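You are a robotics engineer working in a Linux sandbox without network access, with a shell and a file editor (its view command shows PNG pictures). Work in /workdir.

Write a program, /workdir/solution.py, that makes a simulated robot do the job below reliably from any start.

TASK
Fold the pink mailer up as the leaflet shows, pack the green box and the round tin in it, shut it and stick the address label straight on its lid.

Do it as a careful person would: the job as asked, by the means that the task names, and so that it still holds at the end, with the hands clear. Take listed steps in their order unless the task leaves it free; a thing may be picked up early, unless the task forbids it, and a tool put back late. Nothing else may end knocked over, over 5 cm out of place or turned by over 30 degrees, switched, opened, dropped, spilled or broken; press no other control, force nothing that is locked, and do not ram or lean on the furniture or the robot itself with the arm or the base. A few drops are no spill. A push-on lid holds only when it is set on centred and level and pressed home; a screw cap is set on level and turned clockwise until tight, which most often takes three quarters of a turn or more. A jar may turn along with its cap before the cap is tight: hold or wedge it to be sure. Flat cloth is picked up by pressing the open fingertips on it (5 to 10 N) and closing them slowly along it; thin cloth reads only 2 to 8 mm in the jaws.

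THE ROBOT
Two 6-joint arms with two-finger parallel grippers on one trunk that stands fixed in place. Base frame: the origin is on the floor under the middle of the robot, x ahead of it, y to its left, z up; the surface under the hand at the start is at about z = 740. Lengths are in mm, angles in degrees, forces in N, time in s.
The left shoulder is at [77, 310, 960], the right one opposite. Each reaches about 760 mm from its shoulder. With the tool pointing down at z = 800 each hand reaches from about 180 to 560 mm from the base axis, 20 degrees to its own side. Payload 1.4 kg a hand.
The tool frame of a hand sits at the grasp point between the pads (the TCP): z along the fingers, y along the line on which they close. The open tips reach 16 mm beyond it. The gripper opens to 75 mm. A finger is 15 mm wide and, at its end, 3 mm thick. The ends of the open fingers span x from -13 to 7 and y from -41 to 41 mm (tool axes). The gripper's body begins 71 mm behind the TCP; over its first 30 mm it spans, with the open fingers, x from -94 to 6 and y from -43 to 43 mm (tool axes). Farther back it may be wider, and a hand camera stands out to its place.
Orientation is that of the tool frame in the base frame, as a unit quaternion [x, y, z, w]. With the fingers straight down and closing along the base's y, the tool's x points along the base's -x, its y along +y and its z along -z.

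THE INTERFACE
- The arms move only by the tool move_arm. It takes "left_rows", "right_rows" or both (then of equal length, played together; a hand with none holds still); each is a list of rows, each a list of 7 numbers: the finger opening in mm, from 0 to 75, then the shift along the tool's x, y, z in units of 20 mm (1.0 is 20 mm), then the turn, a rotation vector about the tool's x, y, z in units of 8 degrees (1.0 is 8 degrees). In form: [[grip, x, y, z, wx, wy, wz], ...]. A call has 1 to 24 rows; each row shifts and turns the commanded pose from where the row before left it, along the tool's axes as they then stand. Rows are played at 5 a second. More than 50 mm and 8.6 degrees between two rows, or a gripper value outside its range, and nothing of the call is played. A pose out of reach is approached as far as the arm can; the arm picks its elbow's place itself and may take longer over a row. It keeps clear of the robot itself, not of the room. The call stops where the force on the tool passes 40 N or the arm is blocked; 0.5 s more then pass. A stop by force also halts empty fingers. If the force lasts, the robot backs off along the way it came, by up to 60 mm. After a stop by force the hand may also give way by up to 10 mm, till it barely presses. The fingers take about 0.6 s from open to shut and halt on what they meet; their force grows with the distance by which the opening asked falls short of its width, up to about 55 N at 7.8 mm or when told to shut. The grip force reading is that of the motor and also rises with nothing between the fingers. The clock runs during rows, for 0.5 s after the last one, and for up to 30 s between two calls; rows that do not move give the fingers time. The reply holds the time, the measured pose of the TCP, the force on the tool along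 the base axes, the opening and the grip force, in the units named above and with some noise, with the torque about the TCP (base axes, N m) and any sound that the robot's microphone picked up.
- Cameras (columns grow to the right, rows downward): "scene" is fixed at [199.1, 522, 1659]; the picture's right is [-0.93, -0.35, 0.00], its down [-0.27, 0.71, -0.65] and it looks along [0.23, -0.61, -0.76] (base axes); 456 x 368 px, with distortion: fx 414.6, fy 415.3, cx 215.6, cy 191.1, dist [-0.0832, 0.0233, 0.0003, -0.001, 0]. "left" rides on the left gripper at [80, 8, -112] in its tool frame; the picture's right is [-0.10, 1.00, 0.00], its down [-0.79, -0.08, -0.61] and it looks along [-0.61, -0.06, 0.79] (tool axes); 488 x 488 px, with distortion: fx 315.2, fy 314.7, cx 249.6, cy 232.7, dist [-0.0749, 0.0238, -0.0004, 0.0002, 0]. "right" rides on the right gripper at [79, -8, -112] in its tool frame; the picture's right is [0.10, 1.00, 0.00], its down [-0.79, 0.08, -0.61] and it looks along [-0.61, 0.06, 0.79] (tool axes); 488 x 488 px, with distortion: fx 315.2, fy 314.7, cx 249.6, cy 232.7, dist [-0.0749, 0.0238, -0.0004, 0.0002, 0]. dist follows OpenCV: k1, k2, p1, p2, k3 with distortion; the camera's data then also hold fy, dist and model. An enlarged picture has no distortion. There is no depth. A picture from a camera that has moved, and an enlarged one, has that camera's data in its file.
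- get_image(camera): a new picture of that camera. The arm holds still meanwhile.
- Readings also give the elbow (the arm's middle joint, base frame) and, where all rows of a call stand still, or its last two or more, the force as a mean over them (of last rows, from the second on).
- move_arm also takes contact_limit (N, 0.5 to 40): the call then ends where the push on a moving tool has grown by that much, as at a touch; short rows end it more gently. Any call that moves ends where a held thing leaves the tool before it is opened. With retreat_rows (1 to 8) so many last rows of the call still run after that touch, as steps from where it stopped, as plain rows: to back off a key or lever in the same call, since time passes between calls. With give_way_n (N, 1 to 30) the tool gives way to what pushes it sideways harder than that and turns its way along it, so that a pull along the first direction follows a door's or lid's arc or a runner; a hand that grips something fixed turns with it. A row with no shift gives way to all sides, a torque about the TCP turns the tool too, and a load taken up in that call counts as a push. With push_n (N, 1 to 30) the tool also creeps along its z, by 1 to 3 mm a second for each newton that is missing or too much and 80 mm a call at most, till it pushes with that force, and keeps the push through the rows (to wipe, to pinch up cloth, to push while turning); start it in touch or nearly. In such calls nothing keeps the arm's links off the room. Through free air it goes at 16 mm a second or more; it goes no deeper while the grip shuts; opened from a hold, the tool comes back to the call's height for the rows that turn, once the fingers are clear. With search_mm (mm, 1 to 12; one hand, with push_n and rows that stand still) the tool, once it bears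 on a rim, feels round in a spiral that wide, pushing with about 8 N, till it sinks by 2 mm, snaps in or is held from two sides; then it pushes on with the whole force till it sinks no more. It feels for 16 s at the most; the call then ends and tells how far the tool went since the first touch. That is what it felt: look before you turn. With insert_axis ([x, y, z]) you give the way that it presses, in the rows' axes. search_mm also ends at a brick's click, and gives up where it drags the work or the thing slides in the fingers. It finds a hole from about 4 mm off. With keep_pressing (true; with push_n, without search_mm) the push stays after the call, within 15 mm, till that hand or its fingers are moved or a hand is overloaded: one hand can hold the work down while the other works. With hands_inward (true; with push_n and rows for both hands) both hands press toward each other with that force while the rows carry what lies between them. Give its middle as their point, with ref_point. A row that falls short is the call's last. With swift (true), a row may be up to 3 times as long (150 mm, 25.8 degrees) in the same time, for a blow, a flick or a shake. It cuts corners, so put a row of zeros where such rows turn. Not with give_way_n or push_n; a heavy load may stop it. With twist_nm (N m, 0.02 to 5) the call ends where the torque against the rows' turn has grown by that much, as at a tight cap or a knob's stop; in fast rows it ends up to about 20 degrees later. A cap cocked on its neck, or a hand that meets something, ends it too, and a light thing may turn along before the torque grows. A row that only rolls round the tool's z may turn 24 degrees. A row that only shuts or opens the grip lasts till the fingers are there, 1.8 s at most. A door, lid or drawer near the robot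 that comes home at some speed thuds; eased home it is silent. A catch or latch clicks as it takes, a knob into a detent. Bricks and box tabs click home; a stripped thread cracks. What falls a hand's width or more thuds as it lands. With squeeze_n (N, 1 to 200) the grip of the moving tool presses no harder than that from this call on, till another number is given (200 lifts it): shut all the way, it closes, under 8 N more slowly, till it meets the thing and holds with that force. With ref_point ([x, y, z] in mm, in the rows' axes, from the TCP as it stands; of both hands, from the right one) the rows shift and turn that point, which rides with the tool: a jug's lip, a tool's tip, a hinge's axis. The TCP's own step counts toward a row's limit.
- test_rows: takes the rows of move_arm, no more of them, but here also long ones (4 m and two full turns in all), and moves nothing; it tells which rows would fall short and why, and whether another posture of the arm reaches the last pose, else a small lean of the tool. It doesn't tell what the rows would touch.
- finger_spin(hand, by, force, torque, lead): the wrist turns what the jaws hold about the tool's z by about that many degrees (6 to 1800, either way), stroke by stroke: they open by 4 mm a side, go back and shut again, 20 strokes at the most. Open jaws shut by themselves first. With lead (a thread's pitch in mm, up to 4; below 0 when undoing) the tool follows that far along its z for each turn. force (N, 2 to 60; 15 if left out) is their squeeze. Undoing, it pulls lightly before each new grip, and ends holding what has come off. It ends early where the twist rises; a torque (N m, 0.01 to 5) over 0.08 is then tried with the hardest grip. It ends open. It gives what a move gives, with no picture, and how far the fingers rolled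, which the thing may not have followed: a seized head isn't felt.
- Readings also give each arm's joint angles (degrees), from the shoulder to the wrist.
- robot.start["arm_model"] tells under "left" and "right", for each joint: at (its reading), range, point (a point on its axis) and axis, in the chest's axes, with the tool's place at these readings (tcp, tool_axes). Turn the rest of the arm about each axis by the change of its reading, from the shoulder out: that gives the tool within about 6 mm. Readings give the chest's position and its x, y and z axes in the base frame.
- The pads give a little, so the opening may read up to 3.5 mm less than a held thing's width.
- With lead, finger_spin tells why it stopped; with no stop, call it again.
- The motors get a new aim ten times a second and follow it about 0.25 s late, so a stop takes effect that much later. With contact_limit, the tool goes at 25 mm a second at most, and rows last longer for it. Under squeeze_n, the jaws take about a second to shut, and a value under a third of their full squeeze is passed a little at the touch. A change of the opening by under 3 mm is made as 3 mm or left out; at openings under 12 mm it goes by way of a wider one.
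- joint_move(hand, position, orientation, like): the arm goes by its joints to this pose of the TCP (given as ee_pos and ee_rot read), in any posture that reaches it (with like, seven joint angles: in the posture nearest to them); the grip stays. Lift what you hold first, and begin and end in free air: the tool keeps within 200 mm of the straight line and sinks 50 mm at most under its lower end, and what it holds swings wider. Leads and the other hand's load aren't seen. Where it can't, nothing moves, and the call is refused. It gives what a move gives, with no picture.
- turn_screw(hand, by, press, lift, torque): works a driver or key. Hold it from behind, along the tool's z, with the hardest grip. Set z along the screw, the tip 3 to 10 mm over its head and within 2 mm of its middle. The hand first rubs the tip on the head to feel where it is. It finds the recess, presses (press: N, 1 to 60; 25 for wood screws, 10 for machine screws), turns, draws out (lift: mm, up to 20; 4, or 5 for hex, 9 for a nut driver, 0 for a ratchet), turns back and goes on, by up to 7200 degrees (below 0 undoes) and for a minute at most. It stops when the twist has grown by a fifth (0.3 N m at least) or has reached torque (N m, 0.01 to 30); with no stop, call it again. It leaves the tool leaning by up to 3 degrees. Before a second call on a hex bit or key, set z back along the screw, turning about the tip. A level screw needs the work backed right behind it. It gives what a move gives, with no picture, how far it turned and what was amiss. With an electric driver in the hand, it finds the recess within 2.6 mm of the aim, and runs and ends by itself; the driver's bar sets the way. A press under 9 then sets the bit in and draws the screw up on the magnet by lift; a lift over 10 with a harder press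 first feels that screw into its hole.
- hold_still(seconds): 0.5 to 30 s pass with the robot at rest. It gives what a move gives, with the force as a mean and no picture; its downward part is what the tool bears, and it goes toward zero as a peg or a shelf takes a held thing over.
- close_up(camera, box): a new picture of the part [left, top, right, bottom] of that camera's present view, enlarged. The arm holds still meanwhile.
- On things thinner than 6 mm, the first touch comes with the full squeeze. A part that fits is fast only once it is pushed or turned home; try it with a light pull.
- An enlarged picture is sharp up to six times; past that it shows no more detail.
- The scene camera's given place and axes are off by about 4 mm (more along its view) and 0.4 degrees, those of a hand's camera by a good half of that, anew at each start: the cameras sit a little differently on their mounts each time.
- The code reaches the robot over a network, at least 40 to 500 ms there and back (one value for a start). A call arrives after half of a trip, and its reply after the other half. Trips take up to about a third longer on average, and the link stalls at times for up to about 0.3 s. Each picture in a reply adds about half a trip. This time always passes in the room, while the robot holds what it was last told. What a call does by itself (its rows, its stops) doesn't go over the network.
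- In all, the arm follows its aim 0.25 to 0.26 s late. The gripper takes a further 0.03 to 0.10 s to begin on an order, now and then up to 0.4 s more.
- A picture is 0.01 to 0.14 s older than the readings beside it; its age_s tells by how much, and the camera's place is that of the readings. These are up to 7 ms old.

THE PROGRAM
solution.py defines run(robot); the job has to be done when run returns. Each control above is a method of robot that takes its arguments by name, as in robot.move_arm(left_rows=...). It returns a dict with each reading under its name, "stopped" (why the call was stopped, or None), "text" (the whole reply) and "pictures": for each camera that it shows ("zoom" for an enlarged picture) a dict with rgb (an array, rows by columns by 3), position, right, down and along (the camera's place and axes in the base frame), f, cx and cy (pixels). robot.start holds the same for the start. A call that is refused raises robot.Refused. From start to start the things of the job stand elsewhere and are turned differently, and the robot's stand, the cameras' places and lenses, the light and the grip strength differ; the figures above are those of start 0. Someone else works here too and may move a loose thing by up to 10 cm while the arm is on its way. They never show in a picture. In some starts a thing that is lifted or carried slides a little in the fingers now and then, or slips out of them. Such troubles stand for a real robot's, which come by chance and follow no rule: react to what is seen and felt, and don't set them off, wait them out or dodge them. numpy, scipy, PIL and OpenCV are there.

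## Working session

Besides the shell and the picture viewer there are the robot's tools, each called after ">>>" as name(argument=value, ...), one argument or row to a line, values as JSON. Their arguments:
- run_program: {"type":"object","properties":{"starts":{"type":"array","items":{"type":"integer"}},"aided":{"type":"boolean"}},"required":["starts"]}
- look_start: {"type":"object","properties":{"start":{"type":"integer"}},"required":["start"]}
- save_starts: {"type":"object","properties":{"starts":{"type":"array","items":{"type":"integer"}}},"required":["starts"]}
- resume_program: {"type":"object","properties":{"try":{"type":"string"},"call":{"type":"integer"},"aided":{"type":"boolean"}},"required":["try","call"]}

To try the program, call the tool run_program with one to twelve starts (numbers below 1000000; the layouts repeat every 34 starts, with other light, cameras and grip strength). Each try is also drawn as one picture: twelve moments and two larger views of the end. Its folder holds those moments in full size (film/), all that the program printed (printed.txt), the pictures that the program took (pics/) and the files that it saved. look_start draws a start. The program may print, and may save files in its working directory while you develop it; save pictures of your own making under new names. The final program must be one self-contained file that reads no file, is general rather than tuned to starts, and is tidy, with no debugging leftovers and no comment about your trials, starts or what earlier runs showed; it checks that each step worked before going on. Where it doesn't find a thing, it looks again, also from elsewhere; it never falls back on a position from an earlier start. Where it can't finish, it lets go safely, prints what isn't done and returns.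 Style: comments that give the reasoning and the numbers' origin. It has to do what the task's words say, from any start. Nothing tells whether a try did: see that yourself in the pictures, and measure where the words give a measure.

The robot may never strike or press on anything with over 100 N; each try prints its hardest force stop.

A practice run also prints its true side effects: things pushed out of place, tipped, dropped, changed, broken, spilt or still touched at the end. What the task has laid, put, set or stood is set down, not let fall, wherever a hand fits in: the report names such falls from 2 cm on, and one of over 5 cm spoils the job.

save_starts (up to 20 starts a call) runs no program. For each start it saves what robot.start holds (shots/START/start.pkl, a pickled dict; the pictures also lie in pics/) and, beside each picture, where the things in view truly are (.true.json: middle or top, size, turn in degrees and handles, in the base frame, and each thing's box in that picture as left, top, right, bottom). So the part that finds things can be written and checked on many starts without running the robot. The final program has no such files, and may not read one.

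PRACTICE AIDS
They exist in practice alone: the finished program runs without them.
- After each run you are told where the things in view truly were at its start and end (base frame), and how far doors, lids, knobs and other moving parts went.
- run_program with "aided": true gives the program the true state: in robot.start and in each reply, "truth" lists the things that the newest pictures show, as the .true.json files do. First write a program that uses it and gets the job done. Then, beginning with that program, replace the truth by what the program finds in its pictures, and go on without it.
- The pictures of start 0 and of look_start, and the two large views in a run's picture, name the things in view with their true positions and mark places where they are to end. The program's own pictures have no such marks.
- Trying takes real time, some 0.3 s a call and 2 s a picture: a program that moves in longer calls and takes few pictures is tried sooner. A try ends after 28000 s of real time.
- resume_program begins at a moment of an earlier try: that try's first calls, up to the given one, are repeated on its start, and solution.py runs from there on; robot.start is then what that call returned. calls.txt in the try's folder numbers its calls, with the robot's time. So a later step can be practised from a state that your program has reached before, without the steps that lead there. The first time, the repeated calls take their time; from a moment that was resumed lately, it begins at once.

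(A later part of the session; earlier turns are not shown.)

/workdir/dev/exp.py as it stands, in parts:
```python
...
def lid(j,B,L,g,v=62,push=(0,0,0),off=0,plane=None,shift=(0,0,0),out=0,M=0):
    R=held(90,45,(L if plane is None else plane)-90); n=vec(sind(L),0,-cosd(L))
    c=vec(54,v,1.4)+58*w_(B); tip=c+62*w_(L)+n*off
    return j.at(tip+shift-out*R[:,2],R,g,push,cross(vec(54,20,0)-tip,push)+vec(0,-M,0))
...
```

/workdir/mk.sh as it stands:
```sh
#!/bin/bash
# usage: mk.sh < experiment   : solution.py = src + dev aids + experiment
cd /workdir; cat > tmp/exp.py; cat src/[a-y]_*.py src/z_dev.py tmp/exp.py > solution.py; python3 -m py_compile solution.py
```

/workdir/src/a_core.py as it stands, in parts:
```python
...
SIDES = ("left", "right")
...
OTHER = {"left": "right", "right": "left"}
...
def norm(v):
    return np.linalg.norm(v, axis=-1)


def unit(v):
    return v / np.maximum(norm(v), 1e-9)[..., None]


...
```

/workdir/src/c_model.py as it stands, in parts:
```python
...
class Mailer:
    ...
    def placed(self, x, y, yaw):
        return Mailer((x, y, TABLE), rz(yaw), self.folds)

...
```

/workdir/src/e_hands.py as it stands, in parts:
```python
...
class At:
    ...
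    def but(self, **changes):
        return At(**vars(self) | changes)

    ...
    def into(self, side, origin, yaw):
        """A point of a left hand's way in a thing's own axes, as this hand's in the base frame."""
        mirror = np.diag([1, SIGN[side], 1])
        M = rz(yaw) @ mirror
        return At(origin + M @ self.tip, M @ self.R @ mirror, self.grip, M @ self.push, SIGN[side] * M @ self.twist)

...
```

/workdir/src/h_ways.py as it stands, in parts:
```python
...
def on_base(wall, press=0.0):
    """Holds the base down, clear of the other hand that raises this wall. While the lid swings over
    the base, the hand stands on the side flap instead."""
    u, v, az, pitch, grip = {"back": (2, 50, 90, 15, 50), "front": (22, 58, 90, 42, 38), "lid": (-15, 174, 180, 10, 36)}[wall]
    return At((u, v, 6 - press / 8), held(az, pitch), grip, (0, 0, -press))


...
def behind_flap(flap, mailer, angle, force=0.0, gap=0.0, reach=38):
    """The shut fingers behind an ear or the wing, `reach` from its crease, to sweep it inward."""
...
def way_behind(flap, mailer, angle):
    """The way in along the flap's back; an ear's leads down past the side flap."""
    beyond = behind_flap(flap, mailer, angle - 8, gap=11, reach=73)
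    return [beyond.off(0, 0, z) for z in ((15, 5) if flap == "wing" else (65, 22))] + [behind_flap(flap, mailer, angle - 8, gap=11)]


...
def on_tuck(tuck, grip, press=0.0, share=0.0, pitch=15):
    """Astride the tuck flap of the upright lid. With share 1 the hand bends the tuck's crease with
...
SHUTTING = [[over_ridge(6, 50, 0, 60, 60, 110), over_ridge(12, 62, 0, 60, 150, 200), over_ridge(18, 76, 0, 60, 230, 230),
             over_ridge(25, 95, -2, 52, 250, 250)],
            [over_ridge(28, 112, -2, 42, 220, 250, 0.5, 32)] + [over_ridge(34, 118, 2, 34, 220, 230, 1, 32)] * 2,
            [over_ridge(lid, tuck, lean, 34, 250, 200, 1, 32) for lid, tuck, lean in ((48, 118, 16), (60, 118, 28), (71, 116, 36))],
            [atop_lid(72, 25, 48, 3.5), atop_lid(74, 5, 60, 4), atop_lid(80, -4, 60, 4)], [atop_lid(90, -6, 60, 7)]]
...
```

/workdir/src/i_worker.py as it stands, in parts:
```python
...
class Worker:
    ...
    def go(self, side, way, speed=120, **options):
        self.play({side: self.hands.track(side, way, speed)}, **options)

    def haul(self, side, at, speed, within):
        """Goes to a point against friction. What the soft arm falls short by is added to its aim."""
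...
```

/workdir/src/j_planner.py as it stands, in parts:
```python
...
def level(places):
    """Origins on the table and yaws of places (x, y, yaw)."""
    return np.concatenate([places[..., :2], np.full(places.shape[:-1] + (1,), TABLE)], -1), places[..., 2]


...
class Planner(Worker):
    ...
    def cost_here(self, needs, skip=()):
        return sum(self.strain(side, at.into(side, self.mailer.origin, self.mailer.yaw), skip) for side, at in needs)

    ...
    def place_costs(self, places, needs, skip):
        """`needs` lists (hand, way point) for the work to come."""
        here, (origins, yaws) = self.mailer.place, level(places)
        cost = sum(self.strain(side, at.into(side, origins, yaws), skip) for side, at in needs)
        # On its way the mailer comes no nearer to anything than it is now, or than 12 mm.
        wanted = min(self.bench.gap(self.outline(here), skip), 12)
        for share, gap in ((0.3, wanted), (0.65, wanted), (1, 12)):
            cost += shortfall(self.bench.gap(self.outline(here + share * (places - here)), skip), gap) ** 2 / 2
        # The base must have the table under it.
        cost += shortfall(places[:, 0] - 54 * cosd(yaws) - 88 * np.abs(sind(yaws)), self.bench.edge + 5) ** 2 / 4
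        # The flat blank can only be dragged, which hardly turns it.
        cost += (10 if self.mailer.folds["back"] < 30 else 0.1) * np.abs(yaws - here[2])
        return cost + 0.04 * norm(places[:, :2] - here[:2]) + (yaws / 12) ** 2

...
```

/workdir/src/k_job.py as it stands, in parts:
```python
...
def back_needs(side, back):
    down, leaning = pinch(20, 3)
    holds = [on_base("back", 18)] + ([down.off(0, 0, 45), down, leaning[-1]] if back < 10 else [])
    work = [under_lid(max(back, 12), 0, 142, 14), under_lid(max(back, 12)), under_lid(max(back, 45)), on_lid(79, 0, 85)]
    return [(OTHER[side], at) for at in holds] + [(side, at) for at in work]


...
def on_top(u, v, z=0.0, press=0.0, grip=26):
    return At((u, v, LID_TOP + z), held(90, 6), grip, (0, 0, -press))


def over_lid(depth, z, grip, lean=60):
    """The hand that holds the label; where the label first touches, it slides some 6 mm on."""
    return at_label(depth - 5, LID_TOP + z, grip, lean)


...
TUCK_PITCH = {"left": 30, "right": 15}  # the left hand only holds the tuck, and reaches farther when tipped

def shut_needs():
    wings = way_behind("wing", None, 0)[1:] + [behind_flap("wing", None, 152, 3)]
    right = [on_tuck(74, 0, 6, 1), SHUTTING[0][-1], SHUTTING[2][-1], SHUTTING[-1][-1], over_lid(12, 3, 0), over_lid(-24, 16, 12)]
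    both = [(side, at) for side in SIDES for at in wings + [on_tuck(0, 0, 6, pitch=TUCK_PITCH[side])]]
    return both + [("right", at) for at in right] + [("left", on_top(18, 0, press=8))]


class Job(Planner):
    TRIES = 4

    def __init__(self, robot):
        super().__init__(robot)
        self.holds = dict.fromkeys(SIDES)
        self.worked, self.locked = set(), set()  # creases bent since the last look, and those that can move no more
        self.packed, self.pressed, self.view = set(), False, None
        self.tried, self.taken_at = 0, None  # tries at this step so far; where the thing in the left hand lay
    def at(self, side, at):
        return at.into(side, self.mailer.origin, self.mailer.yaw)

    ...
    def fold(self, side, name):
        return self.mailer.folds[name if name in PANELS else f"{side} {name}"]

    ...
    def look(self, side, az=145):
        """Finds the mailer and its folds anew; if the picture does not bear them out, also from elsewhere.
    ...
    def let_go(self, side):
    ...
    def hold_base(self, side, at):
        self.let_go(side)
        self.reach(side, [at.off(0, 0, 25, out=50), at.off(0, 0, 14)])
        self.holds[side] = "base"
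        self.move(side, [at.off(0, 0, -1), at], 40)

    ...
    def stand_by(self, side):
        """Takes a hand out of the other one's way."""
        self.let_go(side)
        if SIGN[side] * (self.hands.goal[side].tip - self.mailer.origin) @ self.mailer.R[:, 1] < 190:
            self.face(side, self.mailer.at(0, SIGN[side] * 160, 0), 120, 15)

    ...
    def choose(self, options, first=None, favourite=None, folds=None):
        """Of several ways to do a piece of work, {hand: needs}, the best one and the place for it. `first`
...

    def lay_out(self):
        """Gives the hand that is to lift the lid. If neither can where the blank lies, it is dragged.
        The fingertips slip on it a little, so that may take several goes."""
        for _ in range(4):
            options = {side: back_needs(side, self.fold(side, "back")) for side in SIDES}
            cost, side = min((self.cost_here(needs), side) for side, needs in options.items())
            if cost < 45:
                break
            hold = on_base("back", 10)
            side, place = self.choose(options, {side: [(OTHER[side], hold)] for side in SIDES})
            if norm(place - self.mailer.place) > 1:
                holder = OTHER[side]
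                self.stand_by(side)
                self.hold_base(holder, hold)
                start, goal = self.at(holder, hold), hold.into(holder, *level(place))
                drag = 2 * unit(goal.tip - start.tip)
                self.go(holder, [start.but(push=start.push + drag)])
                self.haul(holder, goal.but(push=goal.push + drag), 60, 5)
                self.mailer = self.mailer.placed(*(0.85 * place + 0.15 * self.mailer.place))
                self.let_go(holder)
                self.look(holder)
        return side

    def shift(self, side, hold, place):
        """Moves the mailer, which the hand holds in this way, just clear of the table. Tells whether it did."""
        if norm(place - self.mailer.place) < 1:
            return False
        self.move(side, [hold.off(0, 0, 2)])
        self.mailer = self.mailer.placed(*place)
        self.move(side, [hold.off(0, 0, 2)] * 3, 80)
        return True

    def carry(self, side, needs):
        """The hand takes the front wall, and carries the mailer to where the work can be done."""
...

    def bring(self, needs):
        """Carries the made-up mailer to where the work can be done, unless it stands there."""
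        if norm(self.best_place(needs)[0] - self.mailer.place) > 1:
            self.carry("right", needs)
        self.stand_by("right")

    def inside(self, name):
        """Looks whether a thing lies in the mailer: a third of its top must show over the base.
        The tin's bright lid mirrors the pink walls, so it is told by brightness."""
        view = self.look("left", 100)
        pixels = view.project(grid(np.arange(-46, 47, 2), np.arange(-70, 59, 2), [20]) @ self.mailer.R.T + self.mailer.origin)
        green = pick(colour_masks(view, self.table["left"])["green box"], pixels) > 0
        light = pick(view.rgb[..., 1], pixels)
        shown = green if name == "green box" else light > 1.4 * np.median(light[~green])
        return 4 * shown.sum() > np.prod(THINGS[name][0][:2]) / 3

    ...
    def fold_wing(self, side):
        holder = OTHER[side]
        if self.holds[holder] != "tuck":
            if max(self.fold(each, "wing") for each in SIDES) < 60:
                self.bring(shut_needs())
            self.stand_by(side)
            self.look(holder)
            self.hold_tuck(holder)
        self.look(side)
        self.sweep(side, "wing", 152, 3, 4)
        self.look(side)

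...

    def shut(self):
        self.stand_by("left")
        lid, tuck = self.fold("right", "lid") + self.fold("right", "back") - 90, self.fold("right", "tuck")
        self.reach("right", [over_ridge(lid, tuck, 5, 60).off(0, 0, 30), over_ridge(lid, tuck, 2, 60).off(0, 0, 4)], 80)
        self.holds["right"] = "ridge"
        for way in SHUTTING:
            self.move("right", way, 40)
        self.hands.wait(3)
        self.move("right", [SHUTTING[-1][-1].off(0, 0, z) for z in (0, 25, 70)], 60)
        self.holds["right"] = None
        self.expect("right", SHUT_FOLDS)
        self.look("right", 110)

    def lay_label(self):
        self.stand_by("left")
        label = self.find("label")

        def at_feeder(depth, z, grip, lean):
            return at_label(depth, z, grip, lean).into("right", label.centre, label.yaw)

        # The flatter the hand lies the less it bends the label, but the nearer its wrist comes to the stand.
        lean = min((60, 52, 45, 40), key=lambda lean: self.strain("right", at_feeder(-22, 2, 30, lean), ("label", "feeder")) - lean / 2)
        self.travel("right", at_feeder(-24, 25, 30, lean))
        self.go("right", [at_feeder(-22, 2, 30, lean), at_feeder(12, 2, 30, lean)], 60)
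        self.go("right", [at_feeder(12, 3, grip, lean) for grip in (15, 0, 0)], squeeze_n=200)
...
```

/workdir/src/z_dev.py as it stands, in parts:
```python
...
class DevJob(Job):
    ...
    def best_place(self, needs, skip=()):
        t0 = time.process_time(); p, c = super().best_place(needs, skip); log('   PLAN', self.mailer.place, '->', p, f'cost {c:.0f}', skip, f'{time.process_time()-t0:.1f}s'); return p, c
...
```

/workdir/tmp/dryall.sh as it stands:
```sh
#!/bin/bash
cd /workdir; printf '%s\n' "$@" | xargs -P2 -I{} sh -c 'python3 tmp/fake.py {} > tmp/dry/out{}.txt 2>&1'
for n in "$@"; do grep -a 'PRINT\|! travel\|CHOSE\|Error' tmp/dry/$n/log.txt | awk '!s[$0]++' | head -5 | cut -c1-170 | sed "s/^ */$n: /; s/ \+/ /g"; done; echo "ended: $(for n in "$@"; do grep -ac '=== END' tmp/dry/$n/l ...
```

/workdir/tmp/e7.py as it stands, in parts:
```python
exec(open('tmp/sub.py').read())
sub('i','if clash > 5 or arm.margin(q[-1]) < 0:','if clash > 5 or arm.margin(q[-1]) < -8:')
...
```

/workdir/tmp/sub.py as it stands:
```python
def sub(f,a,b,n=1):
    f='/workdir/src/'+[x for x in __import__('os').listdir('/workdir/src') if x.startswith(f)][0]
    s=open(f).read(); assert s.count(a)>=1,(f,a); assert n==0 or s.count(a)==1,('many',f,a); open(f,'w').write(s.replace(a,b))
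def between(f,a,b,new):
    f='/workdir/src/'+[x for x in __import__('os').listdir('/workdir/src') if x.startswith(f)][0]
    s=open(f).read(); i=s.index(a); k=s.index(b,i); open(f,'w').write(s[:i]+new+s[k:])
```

```bash
cd /workdir && python3 - <<'E'
exec(open('tmp/sub.py').read())
between('k','    def lay_out(self):','    def shift(self','''    def drag(self, side, hold, place):
        """Drags the mailer with the fingertips pressed on it. They slip by about a seventh of the way."""
        self.stand_by(OTHER[side])
        self.hold_base(side, hold)
        start, goal = self.at(side, hold), hold.into(side, *level(place))
        pull = 2 * unit(goal.tip - start.tip)
        self.go(side, [start.but(push=start.push + pull)])
        self.haul(side, goal.but(push=goal.push + pull), 60, 5)
        self.mailer = self.mailer.placed(*(0.85 * place + 0.15 * self.mailer.place))
        self.let_go(side)
        self.look(side)

    def lay_out(self):
        """Gives the hand that is to lift the lid. If neither can where the blank lies, it is dragged."""
        for _ in range(4):
            options = {side: back_needs(side, self.fold(side, "back")) for side in SIDES}
            cost, side = min((self.cost_here(needs), side) for side, needs in options.items())
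            if cost < 45:
                break
            hold = on_base("back", 10)
            side, place = self.choose(options, {side: [(OTHER[side], hold)] for side in SIDES})
            if norm(place - self.mailer.place) > 1:
                self.drag(OTHER[side], hold, place)
        return side

''')
between('k','    def bring(self, needs):','    def inside(','''    def bring(self, needs):
        """Takes the made-up mailer to where the work can be done, unless it stands there."""
        place, cost = self.best_place(needs)
        if self.fold("right", "lid") < 25 and norm(place - self.mailer.place) > 1:
            self.carry("right", needs)
        elif self.fold("right", "lid") > 80 and self.cost_here(needs) > cost + 60:
            self.drag("left", on_top(0, 0, press=10), place)
        self.stand_by("right")

''')
between('k','def shut_needs():','class Job(','''def label_needs():
    return [("right", over_lid(12, 3, 0)), ("right", over_lid(-24, 16, 12)), ("left", on_top(18, 0, press=8))]


def lid_needs():
    return [("right", at) for at in (SHUTTING[0][-1], SHUTTING[2][-1], SHUTTING[-1][-1])] + label_needs()


def flap_needs():
    wings = way_behind("wing", None, 0)[1:] + [behind_flap("wing", None, 152, 3)]
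    both = [(side, at) for side in SIDES for at in wings + [on_tuck(0, 0, 6, pitch=TUCK_PITCH[side])]]
    return both + [("right", on_tuck(74, 0, 6, 1))] + lid_needs()


''')
sub('k','self.bring(shut_needs())','self.bring(flap_needs())')
sub('k','''    def shut(self):
        self.stand_by("left")
''','''    def shut(self):
        if self.tried:
            self.bring(lid_needs())
            self.look("right", 110)
        self.stand_by("left")
''')
sub('k','''    def lay_label(self):
        self.stand_by("left")
''','''    def lay_label(self):
        self.bring(label_needs())
        self.stand_by("left")
''')
sub('j','''        # The flat blank can only be dragged, which hardly turns it.
        cost += (10 if self.mailer.folds["back"] < 30 else 0.1)''','''        # The flat blank and the shut mailer can only be dragged, which hardly turns them.
        cost += (10 if self.mailer.folds["back"] < 30 or self.mailer.folds["lid"] > 80 else 0.1)''')
E
echo "def run(robot): dev_run(robot, tries=3)" | ./mk.sh && tmp/dryall.sh 12 18 | grep -av 'CHOSE 0'; grep -a -A12 'ck14' tmp/dry/12/log.txt | cut -c1-120 | head -16
```

```text
12: CHOSE 10 right [372. 49.5 -7. ] cost 64 4r:field13 7r:J7 13r:body3 rim 49
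ended: 2 of 2
#283 592.2 ===== ck14 @283 laying the label on
   PLAN [372.   49.5  -7. ] -> [398.   49.5  -7. ] cost 1 () 0.3s
#284 593.8 travel/travel R4 at [ -40.4 -255.4  159. ] d [ 0.4  0.6 -0.8] r [ 0.4 -0.2  0.2] F [-0.6 -0.5 -0.9] 
#285 595.6 travel/travel R5 at [  30.4 -232.7  230.9] d [ 1.6 -0.2 -1.4] r [-0.4  0.3 -0.3] F [-0.6 -0.5 -0.9] 
#286 598.6 travel/travel R11 at [  49.5 -217.8   97.9] d [-2.2 -1.2 -2.4] r [-0.6  0.2  0.2] F [-0.6 -0.5 -0.9] w 30.0 
#287 600.4 lay_label R5 at [  89.  -209.1   77. ] d [ 1.8  1.6 -0.3] r [-0.1  0.1  0.3] F [-0.6 -0.5 -0.9] w 30.0 
#288 601.8 lay_label R3 at [  85.9 -212.4   80.4] d [-1.2 -1.6  2.1] r [ 0.1 -0.1 -0.2] F [-0.6 -0.5 -0.9] w 2.3 g 9 
#289 604.2 lay_label R8 at [  71.1 -211.9  150.2] d [0.7 1.7 4.9] r [ 0.6 -0.6 -0.1] F [-0.6 -0.5 -0.9] w 2.3 g 9 
#290 606.2 travel/travel R6 at [-33.4   0.6 141.7] d [-0.4  0.6 -1.8] r [-0.2 -0.1 -0. ] F [-0.6 -0.5 -0.9] w 2.3 g 9 
#291 607.8 lay_label R4 at [-19.4  -2.6 104.1] d [ 0.6 -2.6 -4.4] r [-0.5  0.4  0.1] F [-0.6 -0.5 -0.9] w 2.3 g 9 
#292 609.0 lay_label R2 at [-21.7   0.4  96. ] d [-0.7  0.4 -0.5] r [ 0.2 -0.2 -0. ] F [-0.6 -0.5 -0.9] w 2.3 g 9 
#293 611.0 lay_label R6 at [-33.6  -1.3  60.4] d [-0.6 -1.3 -1.1] r [-0.2 -0.1 -0. ] F [-0.6 -0.5 -0.9] w 2.3 g 9 
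#294 612.8 travel/travel L5 at [ 14.6  49.4 139.4] d [ 0.6 -0.6  0.9] r [ 0.2 -0.  -0.3] F [-0.1  0.4 -0.7] w 26.0 
```

>>> run_program(
  starts=[381,385,386,390,365,369,372,359,370,349,346,340],
  aided=true,
)

```text
start 381: the program ran to its end; ended at 934 s after 589 calls; force stops 1, the hardest at 40 N; side effects: none; picture: runs/109_start381/film.png
truly, at the start (base frame, mm): pink mailer middle [248.0, 101.0, 741.0], turned -89.0 degrees; green box middle [447.0, 350.0, 749.0], turned 48.0 degrees; pink mailer inside top [252.0, 101.0, 743.0], turned -89.0 degrees; round tin middle [390.0, 248.0, 748.0], turned -42.0 degrees; address label middle [369.0, -231.0, 815.0], turned -97.0 degrees; pink mailer right outer wall middle [249.0, -17.0, 741.0], turned to -0.0 degrees (shut 90.0, open 0.0); pink mailer right wall top middle [249.0, -49.0, 741.0], turned to 0.0 degrees (shut 90.0, open 0.0); pink mailer right back ear middle [331.0, -7.0, 741.0], turned to 0.0 degrees (shut 90.0, open 0.0); pink mailer right inner wall middle [250.0, -81.0, 741.0], turned to 0.0 degrees (shut 90.0, open 0.0); pink mailer right front ear middle [167.0, -9.0, 741.0], turned to -0.0 degrees (shut 90.0, open 0.0); pink mailer back wall middle [331.0, 102.0, 741.0], turned to -0.0 degrees (shut 90.0, open 0.0); pink mailer right lid wing middle [414.0, 4.0, 741.0], turned to 0.0 degrees (shut 90.0, open 0.0); pink mailer front wall middle [165.0, 100.0, 741.0], turned to 0.0 degrees (shut 90.0, open 0.0); pink mailer lid middle [412.0, 102.0, 741.0], turned to -0.0 degrees (shut 90.0, open 0.0); pink mailer left inner wall middle [246.0, 282.0, 741.0], turned to 0.0 degrees (shut 90.0, open 0.0); pink mailer left wall top middle [247.0, 251.0, 741.0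], turned to 0.0 degrees (shut 90.0, open 0.0)
truly, at the end (base frame, mm): address label middle [384.0, 20.0, 800.0], turned -99.0 degrees; label feeder middle [411.0, -236.0, 777.0], turned -97.0 degrees; pink mailer left wall top middle [393.0, 111.0, 800.0], turned to 83.0 degrees (shut 90.0, open 0.0); pink mailer right wall top middle [369.0, -58.0, 800.0], turned to 82.6 degrees (shut 90.0, open 0.0); pink mailer left lid wing middle [392.0, 103.0, 776.0], turned to 89.0 degrees (shut 90.0, open 0.0); pink mailer left outer wall middle [393.0, 114.0, 771.0], turned to 89.6 degrees (shut 90.0, open 0.0); pink mailer left inner wall middle [392.0, 107.0, 772.0], turned to 96.2 degrees (shut 90.0, open 0.0); pink mailer right outer wall middle [369.0, -62.0, 771.0], turned to 89.6 degrees (shut 90.0, open 0.0); pink mailer right inner wall middle [370.0, -55.0, 772.0], turned to 96.6 degrees (shut 90.0, open 0.0); pink mailer right lid wing middle [371.0, -50.0, 776.0], turned to 89.5 degrees (shut 90.0, open 0.0); pink mailer lid middle [382.0, 26.0, 797.0], turned to 91.4 degrees (shut 90.0, open 0.0); pink mailer front wall middle [327.0, 34.0, 770.0], turned to 89.3 degrees (shut 90.0, open 0.0); pink mailer tuck flap middle [330.0, 33.0, 769.0], turned to 88.1 degrees (shut 90.0, open 0.0); pink mailer back wall middle [434.0, 19.0, 771.0], turned to 91.1 degrees (shut 90.0, open 0.0); earth block middle [380.0, 458.0, 760.0], turned -90.0 degrees; mailer leaflet middle [654.0, -51.0, 873.0], turned -86.0 degrees
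truly, parts that move: pink mailer right outer wall turns from 90 (shut) to 0 (open) degrees: -0 at the start, -0.4 to 90.8 on the way, 89.6 at the end; pink mailer right wall top turns from 90 (shut) to 0 (open) degrees: 0 at the start, -0.6 to 98.8 on the way, 82.6 at the end; pink mailer right back ear turns from 90 (shut) to 0 (open) degrees: 0 at the start, -1 to 155.8 on the way, 89.5 at the end; pink mailer right inner wall turns from 90 (shut) to 0 (open) degrees: 0 at the start, -5.2 to 110.4 on the way, 96.6 at the end; pink mailer right front ear turns from 90 (shut) to 0 (open) degrees: -0 at the start, -21.1 to 151 on the way, 89.5 at the end; pink mailer back wall turns from 90 (shut) to 0 (open) degrees: -0 at the start, -0 to 91.3 on the way, 91.1 at the end; pink mailer right lid wing turns from 90 (shut) to 0 (open) degrees: 0 at the start, 0 to 154.7 on the way, 89.5 at the end; pink mailer front wall turns from 90 (shut) to 0 (open) degrees: 0 at the start, 0 to 143.9 on the way, 89.3 at the end
laying the label on: stopped in row 2 (right hand): the force on the tool passed its limit at 40 N (the readings are from after the stop); the commanded pose is now the measured one

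start 385: the program ran to its end; ended at 721 s after 463 calls; force stops 0; side effects: none; picture: runs/109_start385/film.png
truly, at the start (base frame, mm): pink mailer middle [254.0, 9.0, 741.0], turned -99.0 degrees; green box middle [299.0, 326.0, 749.0], turned 64.0 degrees; pink mailer inside top [258.0, 8.0, 743.0], turned -99.0 degrees; round tin middle [427.0, 235.0, 748.0], turned -72.0 degrees; address label middle [467.0, -218.0, 815.0], turned -71.0 degrees; pink mailer left inner wall middle [282.0, 188.0, 741.0], turned to 0.0 degrees (shut 90.0, open 0.0); pink mailer left wall top middle [277.0, 157.0, 741.0], turned to 0.0 degrees (shut 90.0, open 0.0); pink mailer left outer wall middle [272.0, 125.0, 741.0], turned to -0.0 degrees (shut 90.0, open 0.0); pink mailer right outer wall middle [237.0, -108.0, 741.0], turned to -0.0 degrees (shut 90.0, open 0.0); pink mailer right back ear middle [319.0, -111.0, 741.0], turned to 0.0 degrees (shut 90.0, open 0.0); pink mailer left back ear middle [352.0, 104.0, 741.0], turned to 0.0 degrees (shut 90.0, open 0.0); pink mailer back wall middle [337.0, -4.0, 741.0], turned to -0.0 degrees (shut 90.0, open 0.0); pink mailer right wall top middle [232.0, -140.0, 741.0], turned to 0.0 degrees (shut 90.0, open 0.0); pink mailer right front ear middle [157.0, -87.0, 741.0], turned to -0.0 degrees (shut 90.0, open 0.0); pink mailer left front ear middle [190.0, 128.0, 741.0], turned to -0.0 degrees (shut 90.0, open 0.0); pink mailer front wall middle [173.0, 21.0, 741.0], turned to -0.0 degrees (shut 90.0, open 0.0)
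truly, at the end (base frame, mm): address label middle [370.0, 27.0, 799.0], turned -103.0 degrees; pink mailer left wall top middle [389.0, 110.0, 800.0], turned to 83.0 degrees (shut 90.0, open 0.0); pink mailer right wall top middle [351.0, -56.0, 800.0], turned to 84.2 degrees (shut 90.0, open 0.0); pink mailer left lid wing middle [388.0, 102.0, 776.0], turned to 90.3 degrees (shut 90.0, open 0.0); pink mailer left outer wall middle [390.0, 114.0, 771.0], turned to 89.6 degrees (shut 90.0, open 0.0); pink mailer left inner wall middle [388.0, 107.0, 772.0], turned to 96.2 degrees (shut 90.0, open 0.0); pink mailer right outer wall middle [350.0, -59.0, 771.0], turned to 89.5 degrees (shut 90.0, open 0.0); pink mailer right inner wall middle [351.0, -52.0, 772.0], turned to 95.0 degrees (shut 90.0, open 0.0); pink mailer lid middle [370.0, 27.0, 797.0], turned to 91.5 degrees (shut 90.0, open 0.0); pink mailer front wall middle [317.0, 40.0, 770.0], turned to 89.4 degrees (shut 90.0, open 0.0); pink mailer tuck flap middle [320.0, 39.0, 769.0], turned to 88.1 degrees (shut 90.0, open 0.0); label feeder middle [508.0, -204.0, 777.0], turned -71.0 degrees; pink mailer back wall middle [422.0, 15.0, 771.0], turned to 91.0 degrees (shut 90.0, open 0.0); mailer leaflet middle [704.0, 132.0, 873.0], turned -89.0 degrees; earth block middle [430.0, 458.0, 760.0], turned -90.0 degrees; yellow bead middle [354.0, -610.0, 749.0], turned 90.0 degrees
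truly, parts that move: pink mailer left inner wall turns from 90 (shut) to 0 (open) degrees: 0 at the start, -2.1 to 109.8 on the way, 96.2 at the end; pink mailer left wall top turns from 90 (shut) to 0 (open) degrees: 0 at the start, -0.1 to 98.8 on the way, 83 at the end; pink mailer left outer wall turns from 90 (shut) to 0 (open) degrees: -0 at the start, -0.6 to 90.6 on the way, 89.6 at the end; pink mailer right outer wall turns from 90 (shut) to 0 (open) degrees: -0 at the start, -2.9 to 90.8 on the way, 89.5 at the end; pink mailer right back ear turns from 90 (shut) to 0 (open) degrees: 0 at the start, -6.7 to 162 on the way, 89.5 at the end; pink mailer left back ear turns from 90 (shut) to 0 (open) degrees: 0 at the start, -1.7 to 163.4 on the way, 89.5 at the end; pink mailer back wall turns from 90 (shut) to 0 (open) degrees: -0 at the start, -0 to 91.3 on the way, 91 at the end; pink mailer right wall top turns from 90 (shut) to 0 (open) degrees: 0 at the start, -0.4 to 98.5 on the way, 84.2 at the end

start 386: the program ran to its end; ended at 782 s after 502 calls; force stops 1, the hardest at 40 N; side effects: none; picture: runs/109_start386/film.png
truly, at the start (base frame, mm): pink mailer middle [287.0, 158.0, 741.0], turned -104.0 degrees; green box middle [622.0, 277.0, 749.0], turned -11.0 degrees; pink mailer inside top [291.0, 157.0, 743.0], turned -104.0 degrees; round tin middle [440.0, 356.0, 748.0], turned 152.0 degrees; address label middle [458.0, -166.0, 815.0], turned -88.0 degrees; pink mailer right inner wall middle [242.0, -18.0, 741.0], turned to 0.0 degrees (shut 90.0, open 0.0); pink mailer right wall top middle [250.0, 13.0, 741.0], turned to 0.0 degrees (shut 90.0, open 0.0); pink mailer right outer wall middle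 [258.0, 44.0, 741.0], turned to -0.0 degrees (shut 90.0, open 0.0); pink mailer right back ear middle [339.0, 33.0, 741.0], turned to 0.0 degrees (shut 90.0, open 0.0); pink mailer left outer wall middle [316.0, 272.0, 741.0], turned to -0.0 degrees (shut 90.0, open 0.0); pink mailer left wall top middle [324.0, 303.0, 741.0], turned to 0.0 degrees (shut 90.0, open 0.0); pink mailer right front ear middle [181.0, 73.0, 741.0], turned to -0.0 degrees (shut 90.0, open 0.0); pink mailer left front ear middle [234.0, 283.0, 741.0], turned to -0.0 degrees (shut 90.0, open 0.0); pink mailer left inner wall middle [331.0, 334.0, 741.0], turned to 0.0 degrees (shut 90.0, open 0.0); pink mailer left back ear middle [393.0, 243.0, 741.0], turned to 0.0 degrees (shut 90.0, open 0.0); pink mailer right lid wing middle [423.0, 22.0, 741.0], turned to 0.0 degrees (shut 90.0, open 0.0)
truly, at the end (base frame, mm): address label middle [387.0, 51.0, 799.0], turned -96.0 degrees; pink mailer left wall top middle [397.0, 136.0, 800.0], turned to 81.5 degrees (shut 90.0, open 0.0); pink mailer right wall top middle [380.0, -33.0, 800.0], turned to 82.3 degrees (shut 90.0, open 0.0); pink mailer left lid wing middle [397.0, 128.0, 776.0], turned to 89.1 degrees (shut 90.0, open 0.0); pink mailer left outer wall middle [397.0, 139.0, 771.0], turned to 89.6 degrees (shut 90.0, open 0.0); pink mailer left inner wall middle [397.0, 132.0, 772.0], turned to 97.7 degrees (shut 90.0, open 0.0); pink mailer right outer wall middle [379.0, -37.0, 771.0], turned to 89.6 degrees (shut 90.0, open 0.0); pink mailer right inner wall middle [380.0, -30.0, 772.0], turned to 96.9 degrees (shut 90.0, open 0.0); label feeder middle [501.0, -165.0, 777.0], turned -88.0 degrees; pink mailer lid middle [389.0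, 51.0, 797.0], turned to 91.5 degrees (shut 90.0, open 0.0); pink mailer front wall middle [334.0, 57.0, 770.0], turned to 89.4 degrees (shut 90.0, open 0.0); pink mailer tuck flap middle [337.0, 57.0, 769.0], turned to 88.0 degrees (shut 90.0, open 0.0); pink mailer back wall middle [442.0, 46.0, 771.0], turned to 91.0 degrees (shut 90.0, open 0.0); earth block middle [430.0, 508.0, 760.0], turned -90.0 degrees; yellow bead middle [354.0, -560.0, 749.0], turned 90.0 degrees; teal bead middle [400.0, -560.0, 751.0], turned 90.0 degrees
truly, parts that move: pink mailer right inner wall turns from 90 (shut) to 0 (open) degrees: 0 at the start, -5.1 to 109.9 on the way, 96.9 at the end; pink mailer right wall top turns from 90 (shut) to 0 (open) degrees: 0 at the start, -0.5 to 99 on the way, 82.3 at the end; pink mailer right outer wall turns from 90 (shut) to 0 (open) degrees: -0 at the start, -4.6 to 90.8 on the way, 89.6 at the end; pink mailer right back ear turns from 90 (shut) to 0 (open) degrees: 0 at the start, -8 to 158.6 on the way, 89.5 at the end; pink mailer left outer wall turns from 90 (shut) to 0 (open) degrees: -0 at the start, -0.6 to 90.5 on the way, 89.6 at the end; pink mailer left wall top turns from 90 (shut) to 0 (open) degrees: 0 at the start, 0 to 98.7 on the way, 81.5 at the end; pink mailer right front ear turns from 90 (shut) to 0 (open) degrees: -0 at the start, -27.9 to 154 on the way, 89.5 at the end; pink mailer left front ear turns from 90 (shut) to 0 (open) degrees: -0 at the start, -27.9 to 158.1 on the way, 89.5 at the end

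start 390: the program ran to its end; ended at 717 s after 461 calls; force stops 0; side effects: none; picture: runs/109_start390/film.png
truly, at the start (base frame, mm): pink mailer middle [367.0, 27.0, 741.0], turned -88.0 degrees; green box middle [564.0, 251.0, 749.0], turned -98.0 degrees; pink mailer inside top [371.0, 28.0, 743.0], turned -88.0 degrees; round tin middle [359.0, 327.0, 748.0], turned -16.0 degrees; address label middle [520.0, -229.0, 815.0], turned -92.0 degrees; pink mailer left inner wall middle [361.0, 209.0, 741.0], turned to 0.0 degrees (shut 90.0, open 0.0); pink mailer right front ear middle [290.0, -84.0, 741.0], turned to -0.0 degrees (shut 90.0, open 0.0); pink mailer left wall top middle [362.0, 177.0, 741.0], turned to 0.0 degrees (shut 90.0, open 0.0); pink mailer right outer wall middle [372.0, -90.0, 741.0], turned to -0.0 degrees (shut 90.0, open 0.0); pink mailer right wall top middle [373.0, -122.0, 741.0], turned to 0.0 degrees (shut 90.0, open 0.0); pink mailer right inner wall middle [374.0, -154.0, 741.0], turned to 0.0 degrees (shut 90.0, open 0.0); pink mailer left outer wall middle [363.0, 145.0, 741.0], turned to -0.0 degrees (shut 90.0, open 0.0); pink mailer left front ear middle [282.0, 133.0, 741.0], turned to -0.0 degrees (shut 90.0, open 0.0); pink mailer left back ear middle [445.0, 139.0, 741.0], turned to 0.0 degrees (shut 90.0, open 0.0); pink mailer front wall middle [285.0, 24.0, 741.0], turned to 0.0 degrees (shut 90.0, open 0.0); pink mailer right back ear middle [453.0, -78.0, 741.0], turned to 0.0 degrees (shut 90.0, open 0.0)
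truly, at the end (base frame, mm): address label middle [380.0, 29.0, 799.0], turned -99.0 degrees; pink mailer left wall top middle [396.0, 114.0, 800.0], turned to 80.5 degrees (shut 90.0, open 0.0); pink mailer right wall top middle [369.0, -54.0, 800.0], turned to 81.6 degrees (shut 90.0, open 0.0); pink mailer left lid wing middle [396.0, 106.0, 776.0], turned to 89.0 degrees (shut 90.0, open 0.0); pink mailer left outer wall middle [397.0, 117.0, 771.0], turned to 89.6 degrees (shut 90.0, open 0.0); pink mailer left inner wall middle [396.0, 110.0, 772.0], turned to 98.7 degrees (shut 90.0, open 0.0); pink mailer right outer wall middle [369.0, -57.0, 771.0], turned to 89.6 degrees (shut 90.0, open 0.0); pink mailer right inner wall middle [370.0, -50.0, 772.0], turned to 97.6 degrees (shut 90.0, open 0.0); pink mailer lid middle [383.0, 30.0, 797.0], turned to 91.5 degrees (shut 90.0, open 0.0); pink mailer front wall middle [329.0, 39.0, 770.0], turned to 89.4 degrees (shut 90.0, open 0.0); pink mailer tuck flap middle [332.0, 38.0, 769.0], turned to 88.0 degrees (shut 90.0, open 0.0); pink mailer back wall middle [436.0, 21.0, 771.0], turned to 91.0 degrees (shut 90.0, open 0.0); label feeder middle [562.0, -231.0, 777.0], turned -92.0 degrees; earth block middle [480.0, 458.0, 760.0], turned -90.0 degrees; blue lead middle [365.0, 528.0, 743.0]; yellow bead middle [404.0, -610.0, 749.0], turned 90.0 degrees
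truly, parts that move: pink mailer left inner wall turns from 90 (shut) to 0 (open) degrees: 0 at the start, -2.1 to 104.9 on the way, 98.7 at the end; pink mailer right front ear turns from 90 (shut) to 0 (open) degrees: -0 at the start, -27.7 to 154.4 on the way, 89.5 at the end; pink mailer left wall top turns from 90 (shut) to 0 (open) degrees: 0 at the start, 0 to 98.7 on the way, 80.5 at the end; pink mailer right outer wall turns from 90 (shut) to 0 (open) degrees: -0 at the start, -1.6 to 90.7 on the way, 89.6 at the end; pink mailer right wall top turns from 90 (shut) to 0 (open) degrees: 0 at the start, -0.5 to 98.5 on the way, 81.6 at the end; pink mailer right inner wall turns from 90 (shut) to 0 (open) degrees: 0 at the start, -2 to 112 on the way, 97.6 at the end; pink mailer left outer wall turns from 90 (shut) to 0 (open) degrees: -0 at the start, -0.5 to 90.5 on the way, 89.6 at the end; pink mailer left front ear turns from 90 (shut) to 0 (open) degrees: -0 at the start, -27.7 to 156.8 on the way, 89.5 at the end

start 365: the program ran to its end; ended at 701 s after 457 calls; force stops 0; side effects: none; picture: runs/109_start365/film.png
truly, at the start (base frame, mm): pink mailer middle [285.0, 62.0, 741.0], turned -111.0 degrees; green box middle [426.0, 304.0, 749.0], turned -14.0 degrees; pink mailer inside top [288.0, 61.0, 743.0], turned -111.0 degrees; round tin middle [571.0, 246.0, 748.0], turned 2.0 degrees; address label middle [437.0, -202.0, 815.0], turned -115.0 degrees; pink mailer right outer wall middle [242.0, -47.0, 741.0], turned to -0.0 degrees (shut 90.0, open 0.0); pink mailer right back ear middle [321.0, -69.0, 741.0], turned to 0.0 degrees (shut 90.0, open 0.0); pink mailer right wall top middle [230.0, -77.0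, 741.0], turned to 0.0 degrees (shut 90.0, open 0.0); pink mailer right inner wall middle [218.0, -107.0, 741.0], turned to 0.0 degrees (shut 90.0, open 0.0); pink mailer right front ear middle [169.0, -9.0, 741.0], turned to -0.0 degrees (shut 90.0, open 0.0); pink mailer back wall middle [362.0, 32.0, 741.0], turned to -0.0 degrees (shut 90.0, open 0.0); pink mailer front wall middle [208.0, 92.0, 741.0], turned to 0.0 degrees (shut 90.0, open 0.0); pink mailer right lid wing middle [402.0, -90.0, 741.0], turned to 0.0 degrees (shut 90.0, open 0.0); pink mailer lid middle [438.0, 2.0, 741.0], turned to -0.0 degrees (shut 90.0, open 0.0); pink mailer left inner wall middle [351.0, 231.0, 741.0], turned to 0.0 degrees (shut 90.0, open 0.0); pink mailer left wall top middle [340.0, 202.0, 741.0], turned to 0.0 degrees (shut 90.0, open 0.0)
truly, at the end (base frame, mm): address label middle [374.0, 29.0, 799.0], turned -98.0 degrees; pink mailer left wall top middle [387.0, 111.0, 800.0], turned to 81.1 degrees (shut 90.0, open 0.0); pink mailer left lid wing middle [387.0, 103.0, 776.0], turned to 89.0 degrees (shut 90.0, open 0.0); pink mailer left inner wall middle [386.0, 107.0, 772.0], turned to 98.1 degrees (shut 90.0, open 0.0); pink mailer left outer wall middle [387.0, 114.0, 771.0], turned to 89.6 degrees (shut 90.0, open 0.0); pink mailer lid middle [376.0, 26.0, 797.0], turned to 91.5 degrees (shut 90.0, open 0.0); pink mailer back wall middle [429.0, 19.0, 771.0], turned to 91.0 degrees (shut 90.0, open 0.0); pink mailer tuck flap middle [325.0, 33.0, 769.0], turned to 88.0 degrees (shut 90.0, open 0.0); pink mailer front wall middle [322.0, 33.0, 770.0], turned to 89.4 degrees (shut 90.0, open 0.0); pink mailer right wall top middle [365.0, -58.0, 800.0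], turned to 80.7 degrees (shut 90.0, open 0.0); label feeder middle [476.0, -221.0, 777.0], turned -115.0 degrees; pink mailer right outer wall middle [364.0, -62.0, 771.0], turned to 89.6 degrees (shut 90.0, open 0.0); pink mailer right inner wall middle [365.0, -55.0, 772.0], turned to 98.5 degrees (shut 90.0, open 0.0); earth block middle [430.0, 458.0, 760.0], turned -90.0 degrees; mailer leaflet middle [702.0, -73.0, 873.0], turned -94.0 degrees; yellow bead middle [354.0, -610.0, 749.0], turned 90.0 degrees
truly, parts that move: pink mailer right outer wall turns from 90 (shut) to 0 (open) degrees: -0 at the start, -3.2 to 90.7 on the way, 89.6 at the end; pink mailer right back ear turns from 90 (shut) to 0 (open) degrees: 0 at the start, -6.7 to 161.8 on the way, 89.5 at the end; pink mailer right wall top turns from 90 (shut) to 0 (open) degrees: 0 at the start, -0.6 to 95.9 on the way, 80.7 at the end; pink mailer right inner wall turns from 90 (shut) to 0 (open) degrees: 0 at the start, -2 to 110.4 on the way, 98.5 at the end; pink mailer right front ear turns from 90 (shut) to 0 (open) degrees: -0 at the start, -28.1 to 152.3 on the way, 89.5 at the end; pink mailer back wall turns from 90 (shut) to 0 (open) degrees: -0 at the start, -0 to 91.3 on the way, 91 at the end; pink mailer front wall turns from 90 (shut) to 0 (open) degrees: 0 at the start, 0 to 147.1 on the way, 89.4 at the end; pink mailer right lid wing turns from 90 (shut) to 0 (open) degrees: 0 at the start, -0.7 to 155.8 on the way, 89.4 at the end

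start 369: the program ran to its end; ended at 945 s after 456 calls; force stops 0; side effects: none; picture: runs/109_start369/film.png
truly, at the start (base frame, mm): pink mailer middle [343.0, 20.0, 741.0], turned -86.0 degrees; green box middle [639.0, 177.0, 749.0], turned 2.0 degrees; pink mailer inside top [347.0, 21.0, 743.0], turned -86.0 degrees; round tin middle [502.0, 313.0, 748.0], turned 138.0 degrees; address label middle [569.0, -251.0, 815.0], turned -86.0 degrees; pink mailer right outer wall middle [353.0, -97.0, 741.0], turned to -0.0 degrees (shut 90.0, open 0.0); pink mailer right wall top middle [355.0, -129.0, 741.0], turned to 0.0 degrees (shut 90.0, open 0.0); pink mailer right front ear middle [270.0, -94.0, 741.0], turned to -0.0 degrees (shut 90.0, open 0.0); pink mailer right inner wall middle [357.0, -161.0, 741.0], turned to 0.0 degrees (shut 90.0, open 0.0); pink mailer right back ear middle [433.0, -82.0, 741.0], turned to 0.0 degrees (shut 90.0, open 0.0); pink mailer front wall middle [261.0, 14.0, 741.0], turned to -0.0 degrees (shut 90.0, open 0.0); pink mailer back wall middle [426.0, 27.0, 741.0], turned to -0.0 degrees (shut 90.0, open 0.0); pink mailer left wall top middle [332.0, 170.0, 741.0], turned to 0.0 degrees (shut 90.0, open 0.0); pink mailer left inner wall middle [329.0, 201.0, 741.0], turned to 0.0 degrees (shut 90.0, open 0.0); pink mailer left outer wall middle [334.0, 138.0, 741.0], turned to -0.0 degrees (shut 90.0, open 0.0); pink mailer left front ear middle [254.0, 122.0, 741.0], turned to -0.0 degrees (shut 90.0, open 0.0)
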